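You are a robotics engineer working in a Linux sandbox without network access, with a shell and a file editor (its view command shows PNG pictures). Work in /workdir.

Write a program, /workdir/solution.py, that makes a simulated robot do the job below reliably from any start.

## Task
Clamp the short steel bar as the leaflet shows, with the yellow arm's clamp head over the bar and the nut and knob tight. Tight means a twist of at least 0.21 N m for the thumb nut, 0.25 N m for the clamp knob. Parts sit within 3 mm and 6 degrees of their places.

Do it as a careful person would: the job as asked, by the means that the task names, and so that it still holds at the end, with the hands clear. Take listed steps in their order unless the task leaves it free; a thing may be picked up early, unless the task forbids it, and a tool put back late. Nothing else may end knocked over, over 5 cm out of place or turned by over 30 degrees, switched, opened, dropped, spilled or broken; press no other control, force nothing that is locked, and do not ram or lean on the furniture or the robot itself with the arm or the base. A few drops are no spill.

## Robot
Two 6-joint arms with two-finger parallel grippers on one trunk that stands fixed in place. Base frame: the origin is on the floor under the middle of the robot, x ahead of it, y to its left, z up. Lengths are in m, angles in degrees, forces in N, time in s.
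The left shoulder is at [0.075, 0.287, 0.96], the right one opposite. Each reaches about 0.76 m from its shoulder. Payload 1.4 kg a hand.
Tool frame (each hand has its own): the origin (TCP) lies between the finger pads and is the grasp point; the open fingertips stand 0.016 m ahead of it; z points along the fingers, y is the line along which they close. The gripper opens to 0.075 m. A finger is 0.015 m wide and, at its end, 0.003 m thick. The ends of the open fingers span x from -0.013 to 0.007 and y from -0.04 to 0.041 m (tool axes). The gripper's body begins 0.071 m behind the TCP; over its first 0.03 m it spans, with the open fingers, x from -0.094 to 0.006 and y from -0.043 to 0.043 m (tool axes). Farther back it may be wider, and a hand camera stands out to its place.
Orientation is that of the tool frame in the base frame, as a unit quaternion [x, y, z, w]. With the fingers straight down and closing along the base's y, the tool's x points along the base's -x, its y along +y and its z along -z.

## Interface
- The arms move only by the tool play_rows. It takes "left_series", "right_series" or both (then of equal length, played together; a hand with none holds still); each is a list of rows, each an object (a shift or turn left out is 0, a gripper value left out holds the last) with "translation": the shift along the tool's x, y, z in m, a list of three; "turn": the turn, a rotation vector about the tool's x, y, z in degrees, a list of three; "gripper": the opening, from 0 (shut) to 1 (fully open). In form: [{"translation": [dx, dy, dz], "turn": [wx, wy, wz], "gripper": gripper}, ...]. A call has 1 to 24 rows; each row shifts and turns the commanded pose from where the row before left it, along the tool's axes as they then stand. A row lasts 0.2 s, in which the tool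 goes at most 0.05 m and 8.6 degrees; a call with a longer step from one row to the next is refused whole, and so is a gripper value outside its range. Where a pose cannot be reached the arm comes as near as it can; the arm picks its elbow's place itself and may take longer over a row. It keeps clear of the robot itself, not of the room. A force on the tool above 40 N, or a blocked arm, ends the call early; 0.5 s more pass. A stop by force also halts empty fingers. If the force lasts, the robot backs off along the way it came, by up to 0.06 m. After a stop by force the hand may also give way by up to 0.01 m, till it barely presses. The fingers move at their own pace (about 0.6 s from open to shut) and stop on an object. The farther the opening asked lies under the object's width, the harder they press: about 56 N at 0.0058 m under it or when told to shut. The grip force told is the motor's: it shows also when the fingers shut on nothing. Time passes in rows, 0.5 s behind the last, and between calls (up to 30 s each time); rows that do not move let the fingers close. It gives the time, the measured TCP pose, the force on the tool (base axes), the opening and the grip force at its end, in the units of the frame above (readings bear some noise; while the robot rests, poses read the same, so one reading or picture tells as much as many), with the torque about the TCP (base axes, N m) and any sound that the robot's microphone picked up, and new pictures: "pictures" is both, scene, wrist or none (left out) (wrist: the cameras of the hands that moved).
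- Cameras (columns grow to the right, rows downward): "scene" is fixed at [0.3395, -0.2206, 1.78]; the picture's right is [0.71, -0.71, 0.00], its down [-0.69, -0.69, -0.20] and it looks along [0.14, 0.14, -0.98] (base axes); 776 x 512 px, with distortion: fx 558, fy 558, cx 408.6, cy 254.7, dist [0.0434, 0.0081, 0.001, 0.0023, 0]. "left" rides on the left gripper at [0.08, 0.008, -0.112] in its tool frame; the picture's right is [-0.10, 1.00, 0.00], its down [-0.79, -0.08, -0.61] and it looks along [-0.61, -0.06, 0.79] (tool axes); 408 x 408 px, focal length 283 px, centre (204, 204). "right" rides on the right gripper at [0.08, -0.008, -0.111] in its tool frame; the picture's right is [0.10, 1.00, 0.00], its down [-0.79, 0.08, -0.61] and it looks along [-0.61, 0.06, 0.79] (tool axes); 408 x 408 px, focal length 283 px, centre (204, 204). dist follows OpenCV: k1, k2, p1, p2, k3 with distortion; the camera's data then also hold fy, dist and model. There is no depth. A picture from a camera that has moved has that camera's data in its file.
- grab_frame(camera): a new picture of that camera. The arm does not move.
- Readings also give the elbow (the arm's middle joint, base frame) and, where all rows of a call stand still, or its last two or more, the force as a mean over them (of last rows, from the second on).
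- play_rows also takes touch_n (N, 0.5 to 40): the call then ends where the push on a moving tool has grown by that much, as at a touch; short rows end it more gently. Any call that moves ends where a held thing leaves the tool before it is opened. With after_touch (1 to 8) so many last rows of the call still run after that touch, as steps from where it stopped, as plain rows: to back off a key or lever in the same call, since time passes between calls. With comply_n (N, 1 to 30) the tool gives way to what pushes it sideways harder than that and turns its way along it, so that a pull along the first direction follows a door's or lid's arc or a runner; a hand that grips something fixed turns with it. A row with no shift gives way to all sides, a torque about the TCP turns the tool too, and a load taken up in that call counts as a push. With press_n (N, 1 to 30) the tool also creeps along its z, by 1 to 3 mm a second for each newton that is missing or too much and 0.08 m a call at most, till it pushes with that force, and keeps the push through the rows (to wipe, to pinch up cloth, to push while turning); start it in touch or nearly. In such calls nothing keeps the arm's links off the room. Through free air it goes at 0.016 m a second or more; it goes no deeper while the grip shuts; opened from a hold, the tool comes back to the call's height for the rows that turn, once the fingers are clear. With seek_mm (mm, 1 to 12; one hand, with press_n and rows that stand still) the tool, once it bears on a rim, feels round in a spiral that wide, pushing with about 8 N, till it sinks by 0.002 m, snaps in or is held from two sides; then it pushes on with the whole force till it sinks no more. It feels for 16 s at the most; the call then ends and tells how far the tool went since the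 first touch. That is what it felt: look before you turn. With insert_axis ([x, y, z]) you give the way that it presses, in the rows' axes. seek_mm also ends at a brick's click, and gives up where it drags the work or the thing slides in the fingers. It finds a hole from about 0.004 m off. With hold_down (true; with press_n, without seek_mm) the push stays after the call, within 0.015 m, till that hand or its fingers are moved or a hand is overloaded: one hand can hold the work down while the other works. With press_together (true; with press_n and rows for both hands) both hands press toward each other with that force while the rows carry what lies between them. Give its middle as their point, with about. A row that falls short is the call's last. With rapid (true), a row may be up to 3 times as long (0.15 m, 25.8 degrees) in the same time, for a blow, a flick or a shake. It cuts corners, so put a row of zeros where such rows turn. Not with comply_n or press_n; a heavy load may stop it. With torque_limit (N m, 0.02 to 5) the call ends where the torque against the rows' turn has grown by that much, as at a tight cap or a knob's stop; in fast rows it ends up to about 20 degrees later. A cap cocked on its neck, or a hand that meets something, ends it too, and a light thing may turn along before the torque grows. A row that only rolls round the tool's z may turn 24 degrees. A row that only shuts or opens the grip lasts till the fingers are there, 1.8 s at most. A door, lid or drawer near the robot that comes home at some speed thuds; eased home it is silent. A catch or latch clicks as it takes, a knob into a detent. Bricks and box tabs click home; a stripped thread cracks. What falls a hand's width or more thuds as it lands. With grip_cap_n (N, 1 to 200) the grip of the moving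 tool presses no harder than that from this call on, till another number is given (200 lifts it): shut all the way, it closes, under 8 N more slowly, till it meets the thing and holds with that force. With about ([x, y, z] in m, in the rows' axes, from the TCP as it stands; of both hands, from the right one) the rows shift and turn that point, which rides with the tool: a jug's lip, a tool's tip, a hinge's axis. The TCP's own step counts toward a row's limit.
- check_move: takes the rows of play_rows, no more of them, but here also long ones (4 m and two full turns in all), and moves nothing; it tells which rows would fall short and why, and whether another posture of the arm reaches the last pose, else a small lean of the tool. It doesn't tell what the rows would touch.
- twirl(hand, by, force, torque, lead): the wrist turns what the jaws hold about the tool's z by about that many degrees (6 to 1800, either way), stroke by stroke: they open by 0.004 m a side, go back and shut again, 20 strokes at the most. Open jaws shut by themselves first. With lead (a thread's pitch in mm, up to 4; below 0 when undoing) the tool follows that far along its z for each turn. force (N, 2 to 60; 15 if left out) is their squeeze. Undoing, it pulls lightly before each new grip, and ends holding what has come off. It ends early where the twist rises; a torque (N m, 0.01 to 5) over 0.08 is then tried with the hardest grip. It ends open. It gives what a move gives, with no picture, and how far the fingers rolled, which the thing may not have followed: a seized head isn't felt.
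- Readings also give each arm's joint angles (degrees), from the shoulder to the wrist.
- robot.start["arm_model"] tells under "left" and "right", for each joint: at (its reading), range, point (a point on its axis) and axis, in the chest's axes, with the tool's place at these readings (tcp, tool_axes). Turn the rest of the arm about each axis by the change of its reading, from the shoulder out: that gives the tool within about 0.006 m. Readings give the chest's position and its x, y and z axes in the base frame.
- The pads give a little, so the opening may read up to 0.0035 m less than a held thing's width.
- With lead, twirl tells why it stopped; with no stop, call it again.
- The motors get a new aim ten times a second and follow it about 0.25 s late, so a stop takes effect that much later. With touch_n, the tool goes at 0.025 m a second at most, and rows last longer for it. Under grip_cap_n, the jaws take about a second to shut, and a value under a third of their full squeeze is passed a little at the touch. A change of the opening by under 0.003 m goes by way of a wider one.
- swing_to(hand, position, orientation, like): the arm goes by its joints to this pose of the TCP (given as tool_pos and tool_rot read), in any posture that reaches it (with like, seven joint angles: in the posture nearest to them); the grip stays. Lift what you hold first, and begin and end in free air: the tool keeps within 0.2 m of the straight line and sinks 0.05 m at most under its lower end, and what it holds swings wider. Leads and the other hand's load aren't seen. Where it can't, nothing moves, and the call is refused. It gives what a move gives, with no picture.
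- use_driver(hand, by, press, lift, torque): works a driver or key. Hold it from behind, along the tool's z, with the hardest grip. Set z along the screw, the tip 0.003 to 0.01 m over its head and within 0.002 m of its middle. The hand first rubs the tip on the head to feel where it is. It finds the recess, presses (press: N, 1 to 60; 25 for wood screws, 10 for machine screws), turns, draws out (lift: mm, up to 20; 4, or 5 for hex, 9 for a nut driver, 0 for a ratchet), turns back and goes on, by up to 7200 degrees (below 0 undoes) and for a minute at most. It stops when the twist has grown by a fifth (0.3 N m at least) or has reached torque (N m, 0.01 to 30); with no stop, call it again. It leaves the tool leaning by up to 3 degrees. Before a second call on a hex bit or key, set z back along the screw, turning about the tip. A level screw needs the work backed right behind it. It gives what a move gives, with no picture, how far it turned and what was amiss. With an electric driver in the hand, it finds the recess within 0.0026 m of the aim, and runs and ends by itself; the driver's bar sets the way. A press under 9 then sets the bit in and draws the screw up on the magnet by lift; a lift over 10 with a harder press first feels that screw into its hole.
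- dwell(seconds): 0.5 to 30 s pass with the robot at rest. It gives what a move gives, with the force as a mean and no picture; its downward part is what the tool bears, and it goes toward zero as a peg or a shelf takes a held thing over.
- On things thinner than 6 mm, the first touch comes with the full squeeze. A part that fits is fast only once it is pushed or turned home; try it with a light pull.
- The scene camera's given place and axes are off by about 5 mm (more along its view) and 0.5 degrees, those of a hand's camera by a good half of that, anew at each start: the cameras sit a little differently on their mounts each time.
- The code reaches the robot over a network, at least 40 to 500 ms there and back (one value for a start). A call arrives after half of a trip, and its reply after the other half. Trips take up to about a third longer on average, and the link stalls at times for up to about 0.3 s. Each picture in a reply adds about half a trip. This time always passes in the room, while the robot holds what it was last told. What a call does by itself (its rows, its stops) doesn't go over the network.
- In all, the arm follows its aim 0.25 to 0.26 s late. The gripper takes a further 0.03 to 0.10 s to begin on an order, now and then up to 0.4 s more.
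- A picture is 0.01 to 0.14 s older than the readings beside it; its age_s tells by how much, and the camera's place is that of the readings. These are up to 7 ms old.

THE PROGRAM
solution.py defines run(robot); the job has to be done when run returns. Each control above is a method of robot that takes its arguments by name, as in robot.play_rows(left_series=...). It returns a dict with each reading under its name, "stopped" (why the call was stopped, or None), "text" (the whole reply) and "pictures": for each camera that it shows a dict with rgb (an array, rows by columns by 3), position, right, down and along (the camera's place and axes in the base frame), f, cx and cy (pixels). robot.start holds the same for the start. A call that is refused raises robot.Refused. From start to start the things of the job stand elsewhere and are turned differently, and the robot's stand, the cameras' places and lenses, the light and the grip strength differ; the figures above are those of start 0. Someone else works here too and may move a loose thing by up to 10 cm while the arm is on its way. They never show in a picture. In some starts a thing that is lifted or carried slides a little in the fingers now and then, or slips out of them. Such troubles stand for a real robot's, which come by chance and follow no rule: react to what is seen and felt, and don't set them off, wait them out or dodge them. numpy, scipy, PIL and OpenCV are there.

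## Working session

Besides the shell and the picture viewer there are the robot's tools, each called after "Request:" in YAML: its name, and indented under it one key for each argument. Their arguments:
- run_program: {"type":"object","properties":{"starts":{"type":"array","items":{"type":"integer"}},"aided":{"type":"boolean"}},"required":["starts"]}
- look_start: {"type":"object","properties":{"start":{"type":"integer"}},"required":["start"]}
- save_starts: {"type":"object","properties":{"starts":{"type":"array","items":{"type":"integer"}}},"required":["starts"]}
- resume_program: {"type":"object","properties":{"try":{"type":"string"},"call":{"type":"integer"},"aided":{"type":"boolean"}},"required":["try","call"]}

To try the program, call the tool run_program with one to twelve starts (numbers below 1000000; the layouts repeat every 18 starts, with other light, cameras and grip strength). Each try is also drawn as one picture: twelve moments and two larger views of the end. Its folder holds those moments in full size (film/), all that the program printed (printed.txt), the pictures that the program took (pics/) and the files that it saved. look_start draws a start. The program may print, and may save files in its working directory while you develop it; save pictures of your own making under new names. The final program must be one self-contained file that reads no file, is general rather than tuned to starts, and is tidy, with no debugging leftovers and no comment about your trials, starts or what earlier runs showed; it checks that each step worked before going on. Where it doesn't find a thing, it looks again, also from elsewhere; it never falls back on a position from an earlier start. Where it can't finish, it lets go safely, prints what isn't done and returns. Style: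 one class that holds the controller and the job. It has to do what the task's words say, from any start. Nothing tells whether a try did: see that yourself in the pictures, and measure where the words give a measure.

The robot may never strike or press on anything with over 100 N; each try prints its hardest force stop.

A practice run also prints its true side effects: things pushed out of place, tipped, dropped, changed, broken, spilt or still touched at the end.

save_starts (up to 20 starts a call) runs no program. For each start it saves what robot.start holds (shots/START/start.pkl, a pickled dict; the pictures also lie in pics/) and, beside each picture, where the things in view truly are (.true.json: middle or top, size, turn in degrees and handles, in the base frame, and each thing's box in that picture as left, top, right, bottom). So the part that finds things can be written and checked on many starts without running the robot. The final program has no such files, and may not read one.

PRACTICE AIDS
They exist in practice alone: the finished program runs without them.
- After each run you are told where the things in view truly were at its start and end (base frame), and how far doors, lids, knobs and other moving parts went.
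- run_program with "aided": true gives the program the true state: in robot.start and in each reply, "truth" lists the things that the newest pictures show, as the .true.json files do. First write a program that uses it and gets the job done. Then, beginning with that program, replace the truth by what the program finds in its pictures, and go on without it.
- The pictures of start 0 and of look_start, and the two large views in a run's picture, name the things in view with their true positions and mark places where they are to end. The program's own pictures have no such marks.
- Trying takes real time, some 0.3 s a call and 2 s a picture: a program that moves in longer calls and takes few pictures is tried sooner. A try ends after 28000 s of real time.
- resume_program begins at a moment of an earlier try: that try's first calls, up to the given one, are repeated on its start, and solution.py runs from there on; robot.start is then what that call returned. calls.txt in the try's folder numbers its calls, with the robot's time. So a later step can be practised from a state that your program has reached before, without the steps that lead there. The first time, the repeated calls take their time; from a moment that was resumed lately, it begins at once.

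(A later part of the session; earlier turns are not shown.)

```bash
cd /workdir; wc src/*.py; cat src/a_geom.py src/b_shapes.py
```

```text
  156   803  6319 src/a_geom.py
  126  1295  8545 src/b_shapes.py
  256  1799 14079 src/c_fit.py
   62   502  3383 src/d_arm.py
 1061  6701 57733 src/e_job.py
 1661 11100 90059 total
"""Builds the bar clamp as its leaflet shows.

Lengths are in mm and angles in degrees.  A pose is a 4 x 4 matrix; a twist is a small turn followed
by a small shift, six numbers in the axes of the pose that it changes.
"""
from contextlib import suppress
from functools import partial
from types import SimpleNamespace as Record

import cv2
import numpy as np
from numpy.linalg import inv, norm
from scipy.ndimage import gaussian_filter1d
from scipy.optimize import least_squares
from scipy.spatial import ConvexHull
from scipy.spatial.transform import Rotation

X, Y, Z = np.eye(3)


# ---------------------------------------------------------------- poses

def pose(turn=(0, 0, 0), at=(0, 0, 0)):
    """A pose from a rotation (matrix or vector) and a place."""
    T = np.eye(4)
    T[:3, :3] = turn if np.ndim(turn) == 2 else cv2.Rodrigues(np.radians(np.array(turn, float)))[0]
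    T[:3, 3] = at
    return T


def shift(x=0.0, y=0.0, z=0.0):
    return pose(at=(x, y, z))


def twisted(T, twist):
    return T @ pose(twist[:3], twist[3:])


def twist_between(A, B):
    D = inv(A) @ B
    return np.r_[Rotation.from_matrix(D[:3, :3]).as_rotvec(degrees=True), D[:3, 3]]


def carry(T, points):
    """Points given in the frame T, or in each of a stack of frames."""
    turned_points = np.asarray(points, float) @ np.swapaxes(T[..., :3, :3], -1, -2)
    return turned_points + (T[:3, 3] if T.ndim == 2 else T[..., None, :3, 3])


def adjoint(T):
    """Takes twists in the axes of T to the axes that T is given in."""
    R = T[:3, :3]
    return np.block([[R, np.zeros((3, 3))], [np.radians(np.cross(T[:3, 3], R.T).T), R]])


def spread(turn, move, about=np.eye(4)):
    """The covariance of a twist that scatters so much in the axes of the pose `about`."""
    A = adjoint(about)
    return A @ np.diag(np.r_[np.ones(3) * turn, np.ones(3) * move] ** 2) @ A.T


def heading(vector):
    return np.degrees(np.arctan2(vector[1], vector[0]))


def wrapped(angle, period=360):
    return (angle + period / 2) % period - period / 2


def about(axis, angle):
    """A clockwise turn round the upright axis of a pose."""
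    return axis @ pose(Z * -angle) @ inv(axis)


def lattice(*axes):
    return np.stack(np.meshgrid(*axes, indexing="ij"), -1).reshape(-1, len(axes)).astype(float)


# ---------------------------------------------------------------- convex solids

def solid(corners, colour, step=3.0):
    """The hull of some corners, with its faces and with points along its edges."""
    corners = np.asarray(corners, float)
    hull = ConvexHull(corners)
    _, first, face = np.unique(hull.equations.round(4) + 0.0, axis=0, return_index=True, return_inverse=True)
    face = face.ravel()
    points, tangents, sides = [], [], []
    for i, (triangle, neighbours) in enumerate(zip(hull.simplices, hull.neighbors)):
        for k, j in enumerate(neighbours):
            if face[i] < face[j]:
                a, b = corners[np.delete(triangle, k)]
                n = max(1, round(norm(b - a) / step))
                points += [a + (b - a) * (m + 0.5) / n for m in range(n)]
                tangents += [(b - a) / norm(b - a)] * n
                sides += [(face[i], face[j])] * n
    planes, sides = hull.equations[first], np.array(sides)
    middle = (corners.min(0) + corners.max(0)) / 2
    return Record(corners=corners, colour=colour, planes=planes, middle=middle, half=corners.max(0) - middle,
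                  radius=norm(corners - middle, axis=1).max(), points=np.array(points),
                  tangents=np.array(tangents), sides=sides,
                  sharp=(planes[sides[:, 0], :3] * planes[sides[:, 1], :3]).sum(1) < 0.85)


def box(xs, ys, zs, colour, step=3.0):
    return solid(lattice(xs, ys, zs), colour, step)


def turned(profile, colour, at=(0, 0), lying=False, facets=24):
    """A round solid from (radius, height) pairs, upright or lying along y."""
    angle = np.arange(facets) * 2 * np.pi / facets
    corners = np.vstack([np.c_[at[0] + 1.005 * r * np.cos(angle), at[1] + 1.005 * r * np.sin(angle),
                               np.full(facets, h)] for r, h in profile])
    return solid(corners[:, [0, 2, 1]] if lying else corners, colour, 2.5)


def disc(radius, height, colour, at=(0, 0)):
    """A flat round mark, as the mouth of a hole."""
    return turned([(radius, height - 0.3), (radius, height + 0.05)], colour, at, facets=16)


def cast(bodies, rays):
    """Follows rays from the camera into (solids, pose) pairs: depth, colour and normal of the first hit."""
    depth = np.full(len(rays), np.inf)
    colours = np.full(len(rays), "", object)
    normals = np.zeros((len(rays), 3))
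    length = norm(rays, axis=1)
    for solids, T in bodies:
        eye, local = inv(T)[:3, 3], rays @ T[:3, :3]
        for s in solids:
            to = s.middle - eye
            near = np.flatnonzero(to @ to - (np.maximum(local @ to, 0) / length) ** 2 < s.radius ** 2)
            if len(near):
                slope = local[near] @ s.planes[:, :3].T + 1e-12
                reach = -(s.planes[:, :3] @ eye + s.planes[:, 3]) / slope
                entries = np.where(slope < 0, reach, -np.inf)
                entry = entries.max(1)
                hit = (entry < np.where(slope > 0, reach, np.inf).min(1)) & (entry > 1) & (entry < depth[near])
                depth[near[hit]], colours[near[hit]] = entry[hit], s.colour
                normals[near[hit]] = s.planes[entries[hit].argmax(1), :3] @ T[:3, :3].T
    return depth, colours, normals


def room(points, bodies):
    """How far points lie outside the boxes round the solids of (solids, pose) pairs; 90 at the most."""
    flat, least = np.float32(points.reshape(-1, 3).T.copy()), np.full(points.size // 3, 90, np.float32)
    for solids, T in bodies if points.size else []:
        back = np.float32(inv(T))
        local = back[:3, :3] @ flat + back[:3, 3:]
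        for s in solids:
            middle, half = np.float32(s.middle)[:, None], np.float32(s.half)[:, None]
            beyond = np.abs(local - middle) - half
            most = beyond.max(0)
            near = np.flatnonzero(most < least)
            outside = np.maximum(beyond.take(near, 1), 0)
            least[near] = np.minimum(least[near], np.sqrt((outside * outside).sum(0)) + np.minimum(most[near], 0))
    return least.reshape(points.shape[:-1])
# ---------------------------------------------------------------- what the things look like
# The fixture's frame lies on the table under the clamp head's working place: x along the bridge, y toward it.
# A part's frame lies in the middle of its underside.

COLOURS = {"": (70, 85, 64), "plate": (95, 88, 73), "red": (138, 38, 20), "yellow": (175, 150, 8),
           "white": (175, 160, 135), "dark": (42, 40, 36), "steel": (140, 135, 113), "wood": (122, 88, 50),
           "blue": (30, 60, 100), "orange": (185, 70, 20), "brass": (150, 110, 30), "cherry": (170, 43, 26),
           "hand": (45, 43, 40), "finger": (55, 52, 48), "hole": (0, 0, 0)}
PLATE_TOP, PARKED, PIN_HOLE, DOWEL, STUD = 12, -131, 115.2, -78, -110
HANDLE = (0, 55, 92)
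STOP_TOP, CRADLE = 38, 7.7


def fixture_solids():
    solids = [box((-190, 90), (-135, 135), (0, PLATE_TOP), "plate", 4),
              box((-142.6, -57.7), (-115.3, -95.4), (11, 12.1), "dark"),
              turned([(3.5, 11), (3.5, 25), (2.5, 26)], "steel", (0, DOWEL), facets=16),
              turned([(3.85, 11), (3.85, 46), (2.85, 47)], "steel", (0, STUD), facets=16),
              box((-190, 90), (100.1, 130.3), (78.6, 104), "red", 4), disc(4.5, 104, "hole", (0, PIN_HOLE))]
    solids += [box(xs, (100.1, 130.3), (11, 79.6), "red", 4) for xs in ((-190, -160.3), (60.3, 90))]
    for x, y in lattice((-172.5, 72.5), (-117.5, 70)):
        solids += [turned([(8.3, 11), (8.3, 13)], "white", (x, y), facets=16),
                   solid([(x + 6.7 * np.cos(a), y + 6.7 * np.sin(a), z)
                          for a in np.radians(np.arange(40, 400, 60)) for z in (12, 17.6)], "dark")]
    for side in (-1, 1):
        solids.append(box((24.3 * side, 27.9 * side), (99.9, 130.5), (79.6, 104.2), "white"))
        for y in (-38, 38):
            solids += [box((23.15 * side, 27.8 * side), (y - 17.7, y + 17.7), (11, 16.4), "plate"),
                       box((-27.8, 27.8), (y + 13.15 * side, y + 17.7 * side), (11, 16.4), "plate")]
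    return solids


def carriage_solids(x=0):
    return [box((x - 23.9, x + 23.9), (91.5, 139), (71, 116.2), "yellow"), disc(4.5, 116.2, "hole", (x, PIN_HOLE)),
            box((x - 11.4, x + 11.4), (10, 100), (79.5, 101.4), "yellow"),
            turned([(19.8, 72.8), (19.8, 104.5)], "yellow", (x, 0), facets=32),
            turned([(11.85, 103.5), (11.85, 115.3), (10.35, 116.8)], "steel", (x, 0)), disc(8.4, 116.8, "hole", (x, 0))]


def finger_solids(opening, colour, pad=0):
    """Both fingers in the tool's frame, made thicker all round by `pad`."""
    levels = [(16.3 + pad, -6, 5.3, 3), (-13.3, -27.7, 7.6, 6.6), (-49.9, -45, 11.6, 17.7), (-70, -60, 14, 24)]
    return [solid([(x, side * (opening / 2 + y), z) for z, back, front, thick in pair
                   for x in (back - pad, front + pad) for y in (-pad, thick + pad)], colour, 2 + 50 * pad)
            for side in (-1, 1) for pair in zip(levels, levels[1:])]


FIXTURE, CARRIAGE = fixture_solids(), carriage_solids()
BENCH = [box((-2000, 2000), (-2000, 2000), (-100, 0), "", 2000)]
TRUNK = [box((-300, x), ys, (791, z), "hand", 2000)
         for x, ys, z in ((155, (-419, 419), 859), (100, (245, 335), 1020), (100, (-335, -245), 1020))]
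HAND = [box((-100, 115), (-70, 70), (-260, 20), "", 2000)]
STAGING = [(-75, -65), (-135, -75), (-165, -55), (-245, -110), (-330, -50), (145, -85), (145, 60)]
PALM = [box((-100, 14), (-75, 75), (-105, -63), "hand", 200)]
PAD = np.array([-1.5, 0, 8])
LEANS = range(-180, 180, 5)


def hand_balls(opening):
    """Balls (x, y, z, radius) that take in a hand with its camera and wrist, in the tool's frame."""
    fingers = [(x, side * (opening / 2 + thick / 2), z, radius)
               for z, back, front, thick, radius in ((15, -4.5, 4, 3, 2), (8, -10, 4.5, 4, 3), (0, -15, 4, 5, 4),
                                                     (-12, -23, 4, 7, 6), (-25, -28, 4, 11, 9), (-40, -33, 3, 15, 13))
               for x in np.linspace(back, front, 3) for side in (-1, 1)]
    fingers += [(x, side * (opening / 2 + 11), -57, 14) for x in range(-78, 6, 20) for side in (-1, 1)]
    palm = [(*p, 18) for p in lattice(range(-80, 0, 24), (-28, 0, 28), (-80,))]
    stalk = [(x, 0, -120, 13) for x in (15, 40, 62)] + [(87, y, -120, 15) for y in (-7, 7)]
    wrist = [(-44, 0, z, radius) for z, radius in ((-115, 36), (-150, 44), (-190, 48), (-235, 48))]
    return np.array(fingers + palm + stalk + wrist)


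def grip(point, closing, lean, width):
    """A way to hold a part: the pads at a point, closing level along a heading, the fingers leaning from upright."""
    tool = pose(Z * (closing - 90), point) @ pose(Y * (180 - lean)) @ pose(at=-PAD)
    return Record(tool=tool, lean=lean, width=width, point=np.array(point, float))


def kind(colour, weight, solids, rests, styles, spin=None, reversible=False):
    """A kind of part: the ways it can lie on a level face, and the ways to hold it.

    It looks the same after a half turn, after any turn about its axis `spin`, and upside down if it is reversible."""
    corners = np.vstack([s.corners for s in solids])
    low, high = corners.min(0), corners.max(0)
    middle = pose(at=(low + high) / 2)
    turns = [pose(), pose(Z * 180)] if spin is None else [pose(spin * angle) for angle in range(0, 360, 10)]
    turns = np.array([middle @ turn @ pose(X * flip) @ inv(middle) for flip in (0, 180)[:1 + reversible] for turn in turns])
    rests = [shift(z=-carry(pose(turn), corners)[:, 2].min()) @ pose(turn) for turn in rests]
    grips = [grip(point, closing, lean, width) for point, closing, width in styles for lean in LEANS]
    return Record(colour=colour, weight=weight, solids=solids, turns=turns, rests=rests, grips=grips, corners=corners,
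                  tools=turns @ np.reshape([g.tool for g in grips], (-1, 1, 4, 4)), middle=middle[:3, 3], size=high - low,
                  coloured=[s for s in solids if s.colour == colour], round=spin is Z, contrast=0.5 if colour == "steel" else 1)


def part_kinds():
    vee = [solid([(side * x, y, z) for y in (-12.2, 12.2)
                  for x, z in ((0, 0.5), (22.2, 0.5), (22.2, 29.9), (17.6, 29.9), (0, 12.3))], "blue", 2) for side in (-1, 1)]
    stop = [box((-14, 14), (-32, 32), (0, 26), "orange", 2)] + [disc(4.9, z, "hole", (0, y)) for y in (-16, 16) for z in (0.25, 26)]
    nut = [turned([(13.7, 4.2), (13.7, 15)], "brass"), turned([(8.6, 0), (8.6, 4.5)], "brass"),
           disc(4.4, 15, "hole"), disc(4.6, 0.25, "hole")]
    bar = [turned([(11.5, -60), (12.45, -59), (12.45, 59), (11.5, 60)], "steel", (0, 12.5), lying=True)]
    pin = [turned([(9.8, 30), (10.8, 31), (10.8, 48), (8.8, 50)], "cherry"),
           turned([(2.9, 0), (3.9, 1.5), (3.9, 31)], "steel", facets=16)]
    ram = [turned([(6, 0), (7, 1), (7, 71), (6, 72)], "steel", facets=16)]
    knob = [turned([(20, 0), (20, 20)], "dark", facets=32), turned([(18.8, 19), (18.8, 27.3)], "dark", facets=32),
            disc(12.5, 0.25, "hole")]
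    upright, side, end, over = 0 * X, X * 90, Y * 90, X * 180
    return {"vee block": kind("blue", 1.8, vee, [upright, side, end, over],
                              [((0, 0, 18), 0, 45), ((0, 0, 13), 0, 45), ((14, 0, 18), 90, 25), ((-14, 0, 18), 90, 25)]),
            "end stop": kind("orange", 2.0, stop, [upright, side, end],
                             [((0, 0, 15), 0, 28), ((0, 16, 17), 0, 28), ((0, -16, 17), 0, 28), ((0, 0, 17), 90, 64)],
                             reversible=True),
            "thumb nut": kind("brass", 0.6, nut, [upright, side, over], [((0, 0, z), 0, 27) for z in (11.5, 15, 3.5)], Z),
            "steel bar": kind("steel", 4.5, bar, [upright], [((0, 0, 12.5), 0, 25)], Y, reversible=True),
            "index pin": kind("cherry", 0.3, pin, [side, X * 77, over], [((0, 0, z), 0, 22) for z in (43, 37)], Z),
            "ram": kind("steel", 0.8, ram, [side, upright], [((0, y, 66), 0, 14) for y in (0, 4)], Z, reversible=True),
            "clamp knob": kind("dark", 0.6, knob, [upright, side, over], [((0, 0, z), 0, 40) for z in (14, 24)], Z),
            "holder": kind("wood", 0, [box((-50, 50), (-16, 16), (0, 32), "wood")], [upright], [])}


def restings(kind, rests, point, step):
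    """The poses of a part that lies in one of some ways over a point of a level face, its heading in steps."""
    for rest in rests:
        upright = abs(rest[2, 2]) > 0.9
        for yaw in [0] if kind.round and upright else range(0, 180 if upright else 360, step):
            where = pose(Z * yaw) @ rest
            yield shift(*(point - carry(where, kind.middle))[:2], point[2]) @ where
```

```bash
cd /workdir; cat src/c_fit.py
```

```text
# ---------------------------------------------------------------- fitting shapes to pictures

EDGE_NOISE = 1.0  # pixels
SIZE_NOISE = 0.2  # mm that a body may look larger or smaller than it is, and so nearer or farther


def view_of(picture):
    """A picture with its lens distortion taken out, and the camera's pose as the robot tells it."""
    f, centre = picture["f"], np.array([picture["cx"], picture["cy"]]) - 0.5
    rgb = np.ascontiguousarray(picture["rgb"])
    if "dist" in picture:
        lens = np.array([[f, 0, centre[0]], [0, picture["fy"], centre[1]], [0, 0, 1]])
        plain = np.array([[f, 0, centre[0]], [0, f, centre[1]], [0, 0, 1]])
        rgb = cv2.undistort(rgb, lens, np.array(picture["dist"], float), None, plain)
    axes = Rotation.from_matrix(np.c_[picture["right"], picture["down"], picture["along"]]).as_matrix()
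    return Record(rgb=cv2.GaussianBlur(rgb.astype(np.float32), (0, 0), 0.6), f=f, centre=centre,
                  size=np.array(rgb.shape[1::-1]), told=pose(axes, 1000 * np.array(picture["position"])))


def project(view, points):
    return points[..., :2] / np.maximum(points[..., 2:], 1) * view.f + view.centre


def rays_through(view, pixels):
    return np.c_[(pixels - view.centre) / view.f, np.ones(len(pixels))]


def within(view, pixels, margin=0):
    return ((pixels >= margin) & (pixels <= view.size - 1 - margin)).all(-1)


def sample(image, pixels):
    pixels = pixels.astype(np.float32)
    return cv2.remap(image, pixels[..., 0], pixels[..., 1], cv2.INTER_LINEAR, borderMode=cv2.BORDER_REPLICATE)


def tone(rgb):
    """Log colour as brightness, red against green, and blue against both."""
    return np.log(rgb + 12) @ np.array([[0.5, 1.2, -0.5], [0.6, -1.2, -0.5], [0.2, 0.0, 1.0]], np.float32)


def flow(view, T, points):
    """Pixels of a body's points, and how they move with a twist of the body."""
    c = carry(T, points)
    lens = np.zeros((len(c), 2, 3))
    lens[:, 0, 0] = lens[:, 1, 1] = view.f / c[:, 2]
    lens[:, :, 2] = -view.f * c[:, :2] / c[:, 2:] ** 2
    along = lens @ T[:3, :3]
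    return project(view, c), np.concatenate([np.radians(np.cross(points[:, None], along)), along], 2)


def outline(view, solids, T, others, up):
    """The edge points of a body that a camera can see, with the step of colour to expect at each."""
    eye = inv(T)[:3, 3]
    keep = []
    for s in solids:
        facing = (s.planes[:, :3] @ eye + s.planes[:, 3] > 0)[s.sides]
        keep.append((facing[:, 0] != facing[:, 1]) | (s.sharp & facing[:, 0]))
    index = np.flatnonzero(np.concatenate(keep))
    points, tangents = (np.vstack([getattr(s, k) for s in solids])[index] for k in ("points", "tangents"))
    c = carry(T, points)
    pixels = project(view, c)
    along = project(view, carry(T, points + tangents)) - pixels
    ok = np.flatnonzero((c[:, 2] > 20) & within(view, pixels, 4) & (norm(along, axis=1) * c[:, 2] > 0.2 * view.f))
    index, points, c, pixels, along = index[ok], points[ok], c[ok], pixels[ok], along[ok]
    across = along[:, ::-1] * (1, -1) / norm(along, axis=1)[:, None]
    probes = np.vstack([pixels + k * across for k in (0, -1, 1, -3, 3)])
    depth, colours, normals = cast([(solids, T)] + others, rays_through(view, probes))
    colours, light = colours.reshape(5, -1), (normals @ up).reshape(5, -1)
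    light[colours == ""] = 1
    shades = np.array([COLOURS[k] for k in colours[1:3].ravel()]).reshape(2, -1, 3) * (0.55 + 0.45 * light[1:3, :, None])
    shades = tone(np.where((colours[1:3] == "hole")[..., None], 0.35 * shades[::-1], shades))
    step = shades[1] - shades[0]
    normals = normals.reshape(5, -1, 3)
    grazing = ((normals[1:3] * c).sum(2) > -0.4 * norm(c, axis=1)) & (colours[1:3] != "")
    unsure = (norm(step, axis=1) < 0.2) | (grazing | np.isin(colours[1:3], ("steel", "finger"))).any(0)
    step[norm(step, axis=1) < 0.2] = X
    ok = ((depth[:len(c)] > c[:, 2] - 0.8) & ~(colours == "hand").any(0)
          & ((colours[1] != colours[2]) | ((normals[1] * normals[2]).sum(1) < 0.8)))
    return Record(index=index[ok], points=points[ok], across=across[ok], unsure=unsure[ok],
                  step=step[ok], colours=colours[1:3, ok],
                  weight=np.minimum(1, norm(along[ok], axis=1) * 0.75))


def likeness(steps, expected, unsure):
    """From 0 to 1: how well steps of colour that are seen agree with those expected."""
    size = norm(steps, axis=-1)
    trust = np.where(norm(expected[..., 1:], axis=-1, keepdims=True) > 0.15, np.float32([0.25, 1, 1]), np.float32(1))
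    steps, expected = steps * trust, expected * trust
    cosine = (steps * expected).sum(-1) / (norm(steps, axis=-1) * norm(expected, axis=-1) + 1e-6)
    cosine = np.where(unsure, np.maximum(np.maximum(cosine, -0.85 * cosine), 0.7), np.maximum(cosine, 0.3))
    return cosine ** 3 * size ** 2 / (size ** 2 + 0.12 ** 2)


def edges_near(view, edge, pixels, reach):
    """Looks across each edge point for steps in the picture: their offsets and their likeness."""
    offsets = np.arange(-reach - 2, reach + 2.01, 0.5)
    line = pixels[:, None] + offsets[:, None] * edge.across[:, None]
    beside = edge.across[:, None, ::-1] * (1, -1)
    profile = sum(sample(view.rgb, line + k * beside) for k in (-1.2, 0, 1.2)) / 3
    slope = norm(profile[:, 4:] - profile[:, :-4], axis=2)
    before, peak, after = slope[:, :-2], slope[:, 1:-1], slope[:, 2:]
    tones = tone(profile)
    score = likeness(tones[:, 6:] - tones[:, :-6], edge.step[:, None], edge.unsure[:, None])
    score *= (peak > before) & (peak >= after)
    found = offsets[3:-3] + 0.25 * np.clip((after - before) / (2 * peak - before - after + 1e-9), -1, 1)
    best = np.argsort(-score, 1)[:, :max(2, int(reach // 2))]
    return np.take_along_axis(found, best, 1), np.take_along_axis(score, best, 1)


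def refine(view, edge, T, prior, firmness, widths):
    """Draws a body's edges onto those in the picture, looking less and less widely."""
    for width in widths:
        pixels, motion = flow(view, T, edge.points)
        J = np.einsum("ni,nij->nj", edge.across, motion)
        found, score = edges_near(view, edge, pixels, np.ceil(2.5 * width))
        off, twist = twist_between(prior, T), np.zeros(6)
        away = edge.points.mean(0) - inv(T)[:3, 3]
        depth = np.r_[0, 0, 0, away] * SIZE_NOISE / norm(edge.points.std(0))
        for _ in range(4):
            miss = found - (J @ twist)[:, None]
            belief = score * np.exp(-0.5 * (miss / width) ** 2)
            total = belief.sum(1)
            aim = (belief * found).sum(1) / (total + 1e-9)
            weight = edge.weight * total / (total + 0.25)
            info = (J.T * weight) @ J / (EDGE_NOISE * max(1, width)) ** 2
            pull = (J.T * weight) @ aim / (EDGE_NOISE * max(1, width)) ** 2
            blur = np.eye(6) - np.outer(info @ depth, depth) / (1 + depth @ info @ depth)
            info, pull = blur @ info, blur @ pull
            twist = np.linalg.solve(info + firmness, pull - firmness @ off)
        T = twisted(T, twist)
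    off = off + twist
    matched = edge.weight @ belief.max(1)
    return Record(pose=T, info=info, matched=matched, share=matched / edge.weight.sum(), edge=edge,
                  merit=matched - off @ firmness @ off, aim=aim - J @ twist, weight=weight)


def likely_poses(view, edge, T, covariance, count):
    """Tries many poses round T against a blurred chart of the picture's edges and gives the best few."""
    pick = np.unique(np.linspace(0, len(edge.points) - 1, 300).astype(int))
    pixels, motion = flow(view, T, edge.points[pick])
    tones = cv2.resize(tone(view.rgb), None, fx=0.5, fy=0.5, interpolation=cv2.INTER_AREA)
    low = np.maximum((pixels.min(0) / 2 - 40).astype(int), 0)
    high = (pixels.max(0) / 2 + 40).astype(int)
    slopes = [cv2.Sobel(tones[low[1]:high[1], low[0]:high[0]], -1, *d, ksize=1) for d in ((1, 0), (0, 1))]
    sector = np.round(np.arctan2(edge.across[pick, 1], edge.across[pick, 0]) / (np.pi / 6))
    trend = np.sign(edge.step[pick]) * (np.abs(edge.step[pick]) > (0.35, 0.18, 0.3))
    _, first, kind = np.unique(np.c_[sector % 12, trend, edge.unsure[pick]], axis=0, return_index=True,
                               return_inverse=True)
    charts = []
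    for k in pick[first]:
        cos, sin = edge.across[k].tolist()
        steps, side = cos * slopes[0] + sin * slopes[1], cos * slopes[1] - sin * slopes[0]
        power = (steps ** 2).sum(2)
        chart = likeness(steps, edge.step[k].astype(np.float32), edge.unsure[k]) \
            * (power / (power + (side ** 2).sum(2) + 1e-6)) ** 3
        chart = cv2.GaussianBlur(cv2.dilate(chart.astype(np.float32), np.ones((3, 3))), (0, 0), 1.0)
        charts.append(np.pad(chart - cv2.blur(chart, (15, 15)) * 0.7, 1))
    charts, firmness = np.array(charts), inv(covariance)

    def merit(twists):
        at = ((pixels + np.einsum("nij,kj->kni", motion, twists, optimize=True)) / 2 - low + 1.25).astype(int)
        at = np.clip(at, 0, np.array(charts.shape[:0:-1]) - 1)
        return charts[kind.ravel(), at[..., 1], at[..., 0]] @ edge.weight[pick] \
            - 0.3 * ((twists @ firmness) * twists).sum(1)

    draw, root = np.random.default_rng(0), np.linalg.cholesky(covariance)
    twists = 1.3 * draw.standard_normal((4000, 6)) @ root.T
    grain = np.linalg.cholesky(inv(firmness + np.einsum("nij,nik->jk", motion, motion) / len(pick) / 3 ** 2))
    twists = twists[np.argsort(-merit(twists))[:40]]
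    for scale in (1, 0.8, 0.6, 0.4):
        tries = twists[:, None] + scale * draw.standard_normal((40, 30, 6)) @ grain.T
        tries[:, 0] = twists
        twists = tries[np.arange(40), merit(tries.reshape(-1, 6)).reshape(40, 30).argmax(1)]
    chosen = []
    for twist in twists[np.argsort(-merit(twists))]:
        if len(chosen) < count and all(norm(motion @ (twist - other), axis=1).mean() > 3 for other in chosen):
            chosen.append(twist)
    return [twisted(T, twist) for twist in chosen]


def fit(view, solids, prior, covariance, others, up, search=0):
    """The pose of a body in the camera's axes, near a prior one; None if too little of it is in view."""
    edge, firmness = outline(view, solids, prior, others, up), inv(covariance)
    if len(edge.points) < 8:
        return None
    starts = [prior] + (likely_poses(view, edge, prior, covariance, search) if search else [])
    best = max((refine(view, edge, T, prior, firmness, (4, 2.5, 1.5, 1)) for T in starts), key=lambda r: r.merit)
    edge = outline(view, solids, best.pose, others, up)
    if len(edge.points) < 8:
        return None
    return refine(view, edge, best.pose, prior, firmness, (2, 1.2, 0.8))


# ---------------------------------------------------------------- telling things by colour

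HUES = {"table": (-0.27, -0.03), "grey": (0.02, -0.02), "blue": (-0.5, 0.6), "red": (1.3, -0.85),
        "yellow": (0.14, -2.0), "brass": (0.18, -1.05), "orange": (0.9, -1.15), "wood": (0.33, -0.5)}


def colour_masks(view):
    """Which pixels show which colour; the grey of the gripper at the picture's lower edge sets the balance."""
    tones = tone(view.rgb)
    hue = tones[..., 1:] - np.median(tones[-40:, 130:-130, 1:], axis=(0, 1))
    nearest = norm(hue[:, :, None] - np.float32(list(HUES.values())), axis=-1).argmin(-1)
    masks = {name: nearest == i for i, name in enumerate(HUES)}
    ground = np.median(tones[..., 0][masks["table"]]) if masks["table"].sum() > 500 else np.median(tones[..., 0])
    masks["dark"] = (masks["grey"] | masks["table"]) & (tones[..., 0] < ground - 0.7)
    masks["bright"] = masks["grey"] & (tones[..., 0] > ground + 0.6)
    masks["steel"] = masks["grey"]
    masks["cherry"] = masks["red"] | masks["orange"]
    return masks


def silhouette(view, bodies, grow=0):
    """The pixels that (solids, pose) pairs cover."""
    mask = np.zeros(view.size[::-1], np.uint8)
    for solids, T in bodies:
        for s in solids:
            corners = carry(T, s.points if len(s.points) > 24 else s.corners)
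            if (corners[:, 2] > 10).sum() > 2:
                pixels = np.clip(project(view, corners[corners[:, 2] > 10]), -5000, 5000)
                cv2.fillConvexPoly(mask, cv2.convexHull(pixels.round().astype(np.int32)), 1)
    return cv2.dilate(mask, np.ones((2 * grow + 1,) * 2, np.uint8)) > 0


def on_level(view, camera, pixels, height):
    """Where the rays through pixels meet a level plane; far away for those that rise."""
    rays = rays_through(view, pixels) @ camera[:3, :3].T
    return camera[:3, 3] + rays * ((height - camera[2, 3]) / np.minimum(rays[:, 2:], -1e-3))


def guess_fixture(view, masks, camera):
    """The level pose that lays the red bridge, the yellow arm and the grey plate best on their colours, and how well."""
    rows, columns = np.nonzero(masks["red"])
    seeds = np.unique((on_level(view, camera, np.c_[columns, rows], 95)[:, :2] / 10).round(), axis=0) * 10
    seeds = seeds[norm(seeds - camera[:2, 3], axis=1) < 700]
    if not len(seeds):
        return 0, None
    seeds = seeds[::1 + len(seeds) // 200]
    marks = [("red", 2, lattice(np.r_[-175, -90:90:25], (PIN_HOLE,), (92,))),
             ("red", -1, lattice(range(-175, 90, 40), (PIN_HOLE - 60, PIN_HOLE + 50), (104,))),
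             ("yellow", 3, lattice((PARKED,), range(0, 130, 20), (92,))),
             ("grey", 0.5, lattice(range(-170, 90, 60), (-120, -70, -20), (PLATE_TOP,))),
             ("table", 0.5, lattice((-215, 115), range(-120, 90, 50), (0,)))]
    turns = np.array([pose(Z * yaw) @ shift(-x, -PIN_HOLE) for yaw in range(0, 360, 5) for x in (-70, 40)])
    poses = np.repeat(turns[None], len(seeds), 0)
    poses[..., :2, 3] += seeds[:, None]
    poses, score = poses.reshape(-1, 4, 4), 0
    for colour, weight, points in marks:
        chart = cv2.GaussianBlur(np.pad(masks[colour].astype(np.float32), 1), (0, 0), 2.5)
        pixels = np.clip(project(view, carry(inv(camera) @ poses, points)) + 1.5, 0, view.size + 1).astype(int)
        score = score + weight * (chart[pixels[..., 1], pixels[..., 0]] * within(view, pixels - 1)).sum(1)
    return score.max(), poses[score.argmax()]
```

```bash
cd /workdir; cat src/d_arm.py
```

```text
# ---------------------------------------------------------------- an arm's geometry

AXES = np.array([Z, Y, Y, Y, X, Z])
LINKS = np.array([(20, 0, 0), (0, 0, 264), (0, 0, 252.25), (0, 0, 73.7), (0, 0, 0), (44, 0, 166.4)])
SPINS = [np.pad(np.cross(np.eye(3), axis), (0, 1)) for axis in AXES]
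REACHES = [pose(at=link) for link in LINKS]
SOFTNESS = np.degrees(1 / np.array([80, 80, 80, 14, 11, 10]))  # degrees that a joint gives for each N m
FRICTION = np.array([0.25, 0.9, 0.7, 0.6, 0.4, 0.35])  # degrees that a moving joint trails its aim
RANGES = np.array([(-140, 140), (-85, 115), (0, 158), (-72, 99), (-85, 85), (-115, 115)])


def frames(angles):
    """From the shoulder: the frame of each joint and, last, that of the tool; also for a stack of postures."""
    turn = np.radians(np.asarray(angles, float).T)[..., None, None]
    chain = [np.broadcast_to(np.eye(4), turn.shape[1:-2] + (4, 4))]
    for spin, link, angle in zip(SPINS, REACHES, turn):
        chain.append(chain[-1] @ (np.eye(4) + np.sin(angle) * spin + (1 - np.cos(angle)) * (spin @ spin)) @ link)
    return np.array(chain)


def angles_for(T):
    """The joint angles for tool poses given from the shoulder; a pose out of reach gives a straight elbow."""
    x, z = T[..., :3, 0], T[..., :3, 2]
    wrist = T[..., :3, 3] - T[..., :3, :3] @ LINKS[5]
    swing = np.arctan2(wrist[..., 1], wrist[..., 0])
    out = np.stack([np.cos(swing), np.sin(swing), 0 * swing], -1)
    pitch = np.arctan2((z * out).sum(-1), z[..., 2]) % (2 * np.pi)
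    upper, fore, short = LINKS[1:4, 2]
    r = (wrist * out).sum(-1) - LINKS[0, 0] - short * np.sin(pitch)
    h = wrist[..., 2] - short * np.cos(pitch)
    elbow = np.arccos(np.clip((r * r + h * h - upper ** 2 - fore ** 2) / (2 * upper * fore), -1, 1))
    lift = np.arctan2(r, h) - np.arctan2(fore * np.sin(elbow), upper + fore * np.cos(elbow))
    unrolled = np.cos(pitch)[..., None] * out - np.sin(pitch)[..., None] * Z
    return np.degrees(np.stack([swing, lift, elbow, pitch - lift - elbow, np.arcsin(np.cross(z, out)[..., 2]),
                                np.arctan2((np.cross(unrolled, x) * z).sum(-1), (unrolled * x).sum(-1))], -1))


def off_body(tools):
    """How far tool poses, as the robot reads them, are from those that it refuses for meeting its own body."""
    balls = hand_balls(75)
    return (room(carry(tools, balls[:, :3]), [(TRUNK, np.eye(4))]) - balls[:, 3]).min(-1)


def jacobian(chain):
    """The twist of the tool for a degree of each joint."""
    tool = inv(chain[-1])
    return np.array([adjoint(tool @ joint)[:, :3] @ axis for joint, axis in zip(chain, AXES)]).T


def leverage(chain, force, torque=0 * Z):
    """The torque on each joint, in N m, of a force and a torque at the tool, both in the shoulder's axes."""
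    axes, arms = np.einsum("nij,nj->ni", chain[:6, :3, :3], AXES), (chain[6, :3, 3] - chain[:6, :3, 3]) / 1000
    return (axes * (np.cross(arms, force) + torque)).sum(1)


def rows_between(A, B):
    """As few rows as will take the tool from one pose to another."""
    whole = twist_between(A, B)
    count = 1 + int(max(norm(whole[:3]) / 8.4, norm(whole[3:]) / 49))
    poses = [twisted(A, whole * i / count) for i in range(count + 1)]
    twists = [twist_between(*pair) for pair in zip(poses, poses[1:])]
    return [{"turn": twist[:3].tolist(), "translation": (twist[3:] / 1000).tolist()} for twist in twists]
```

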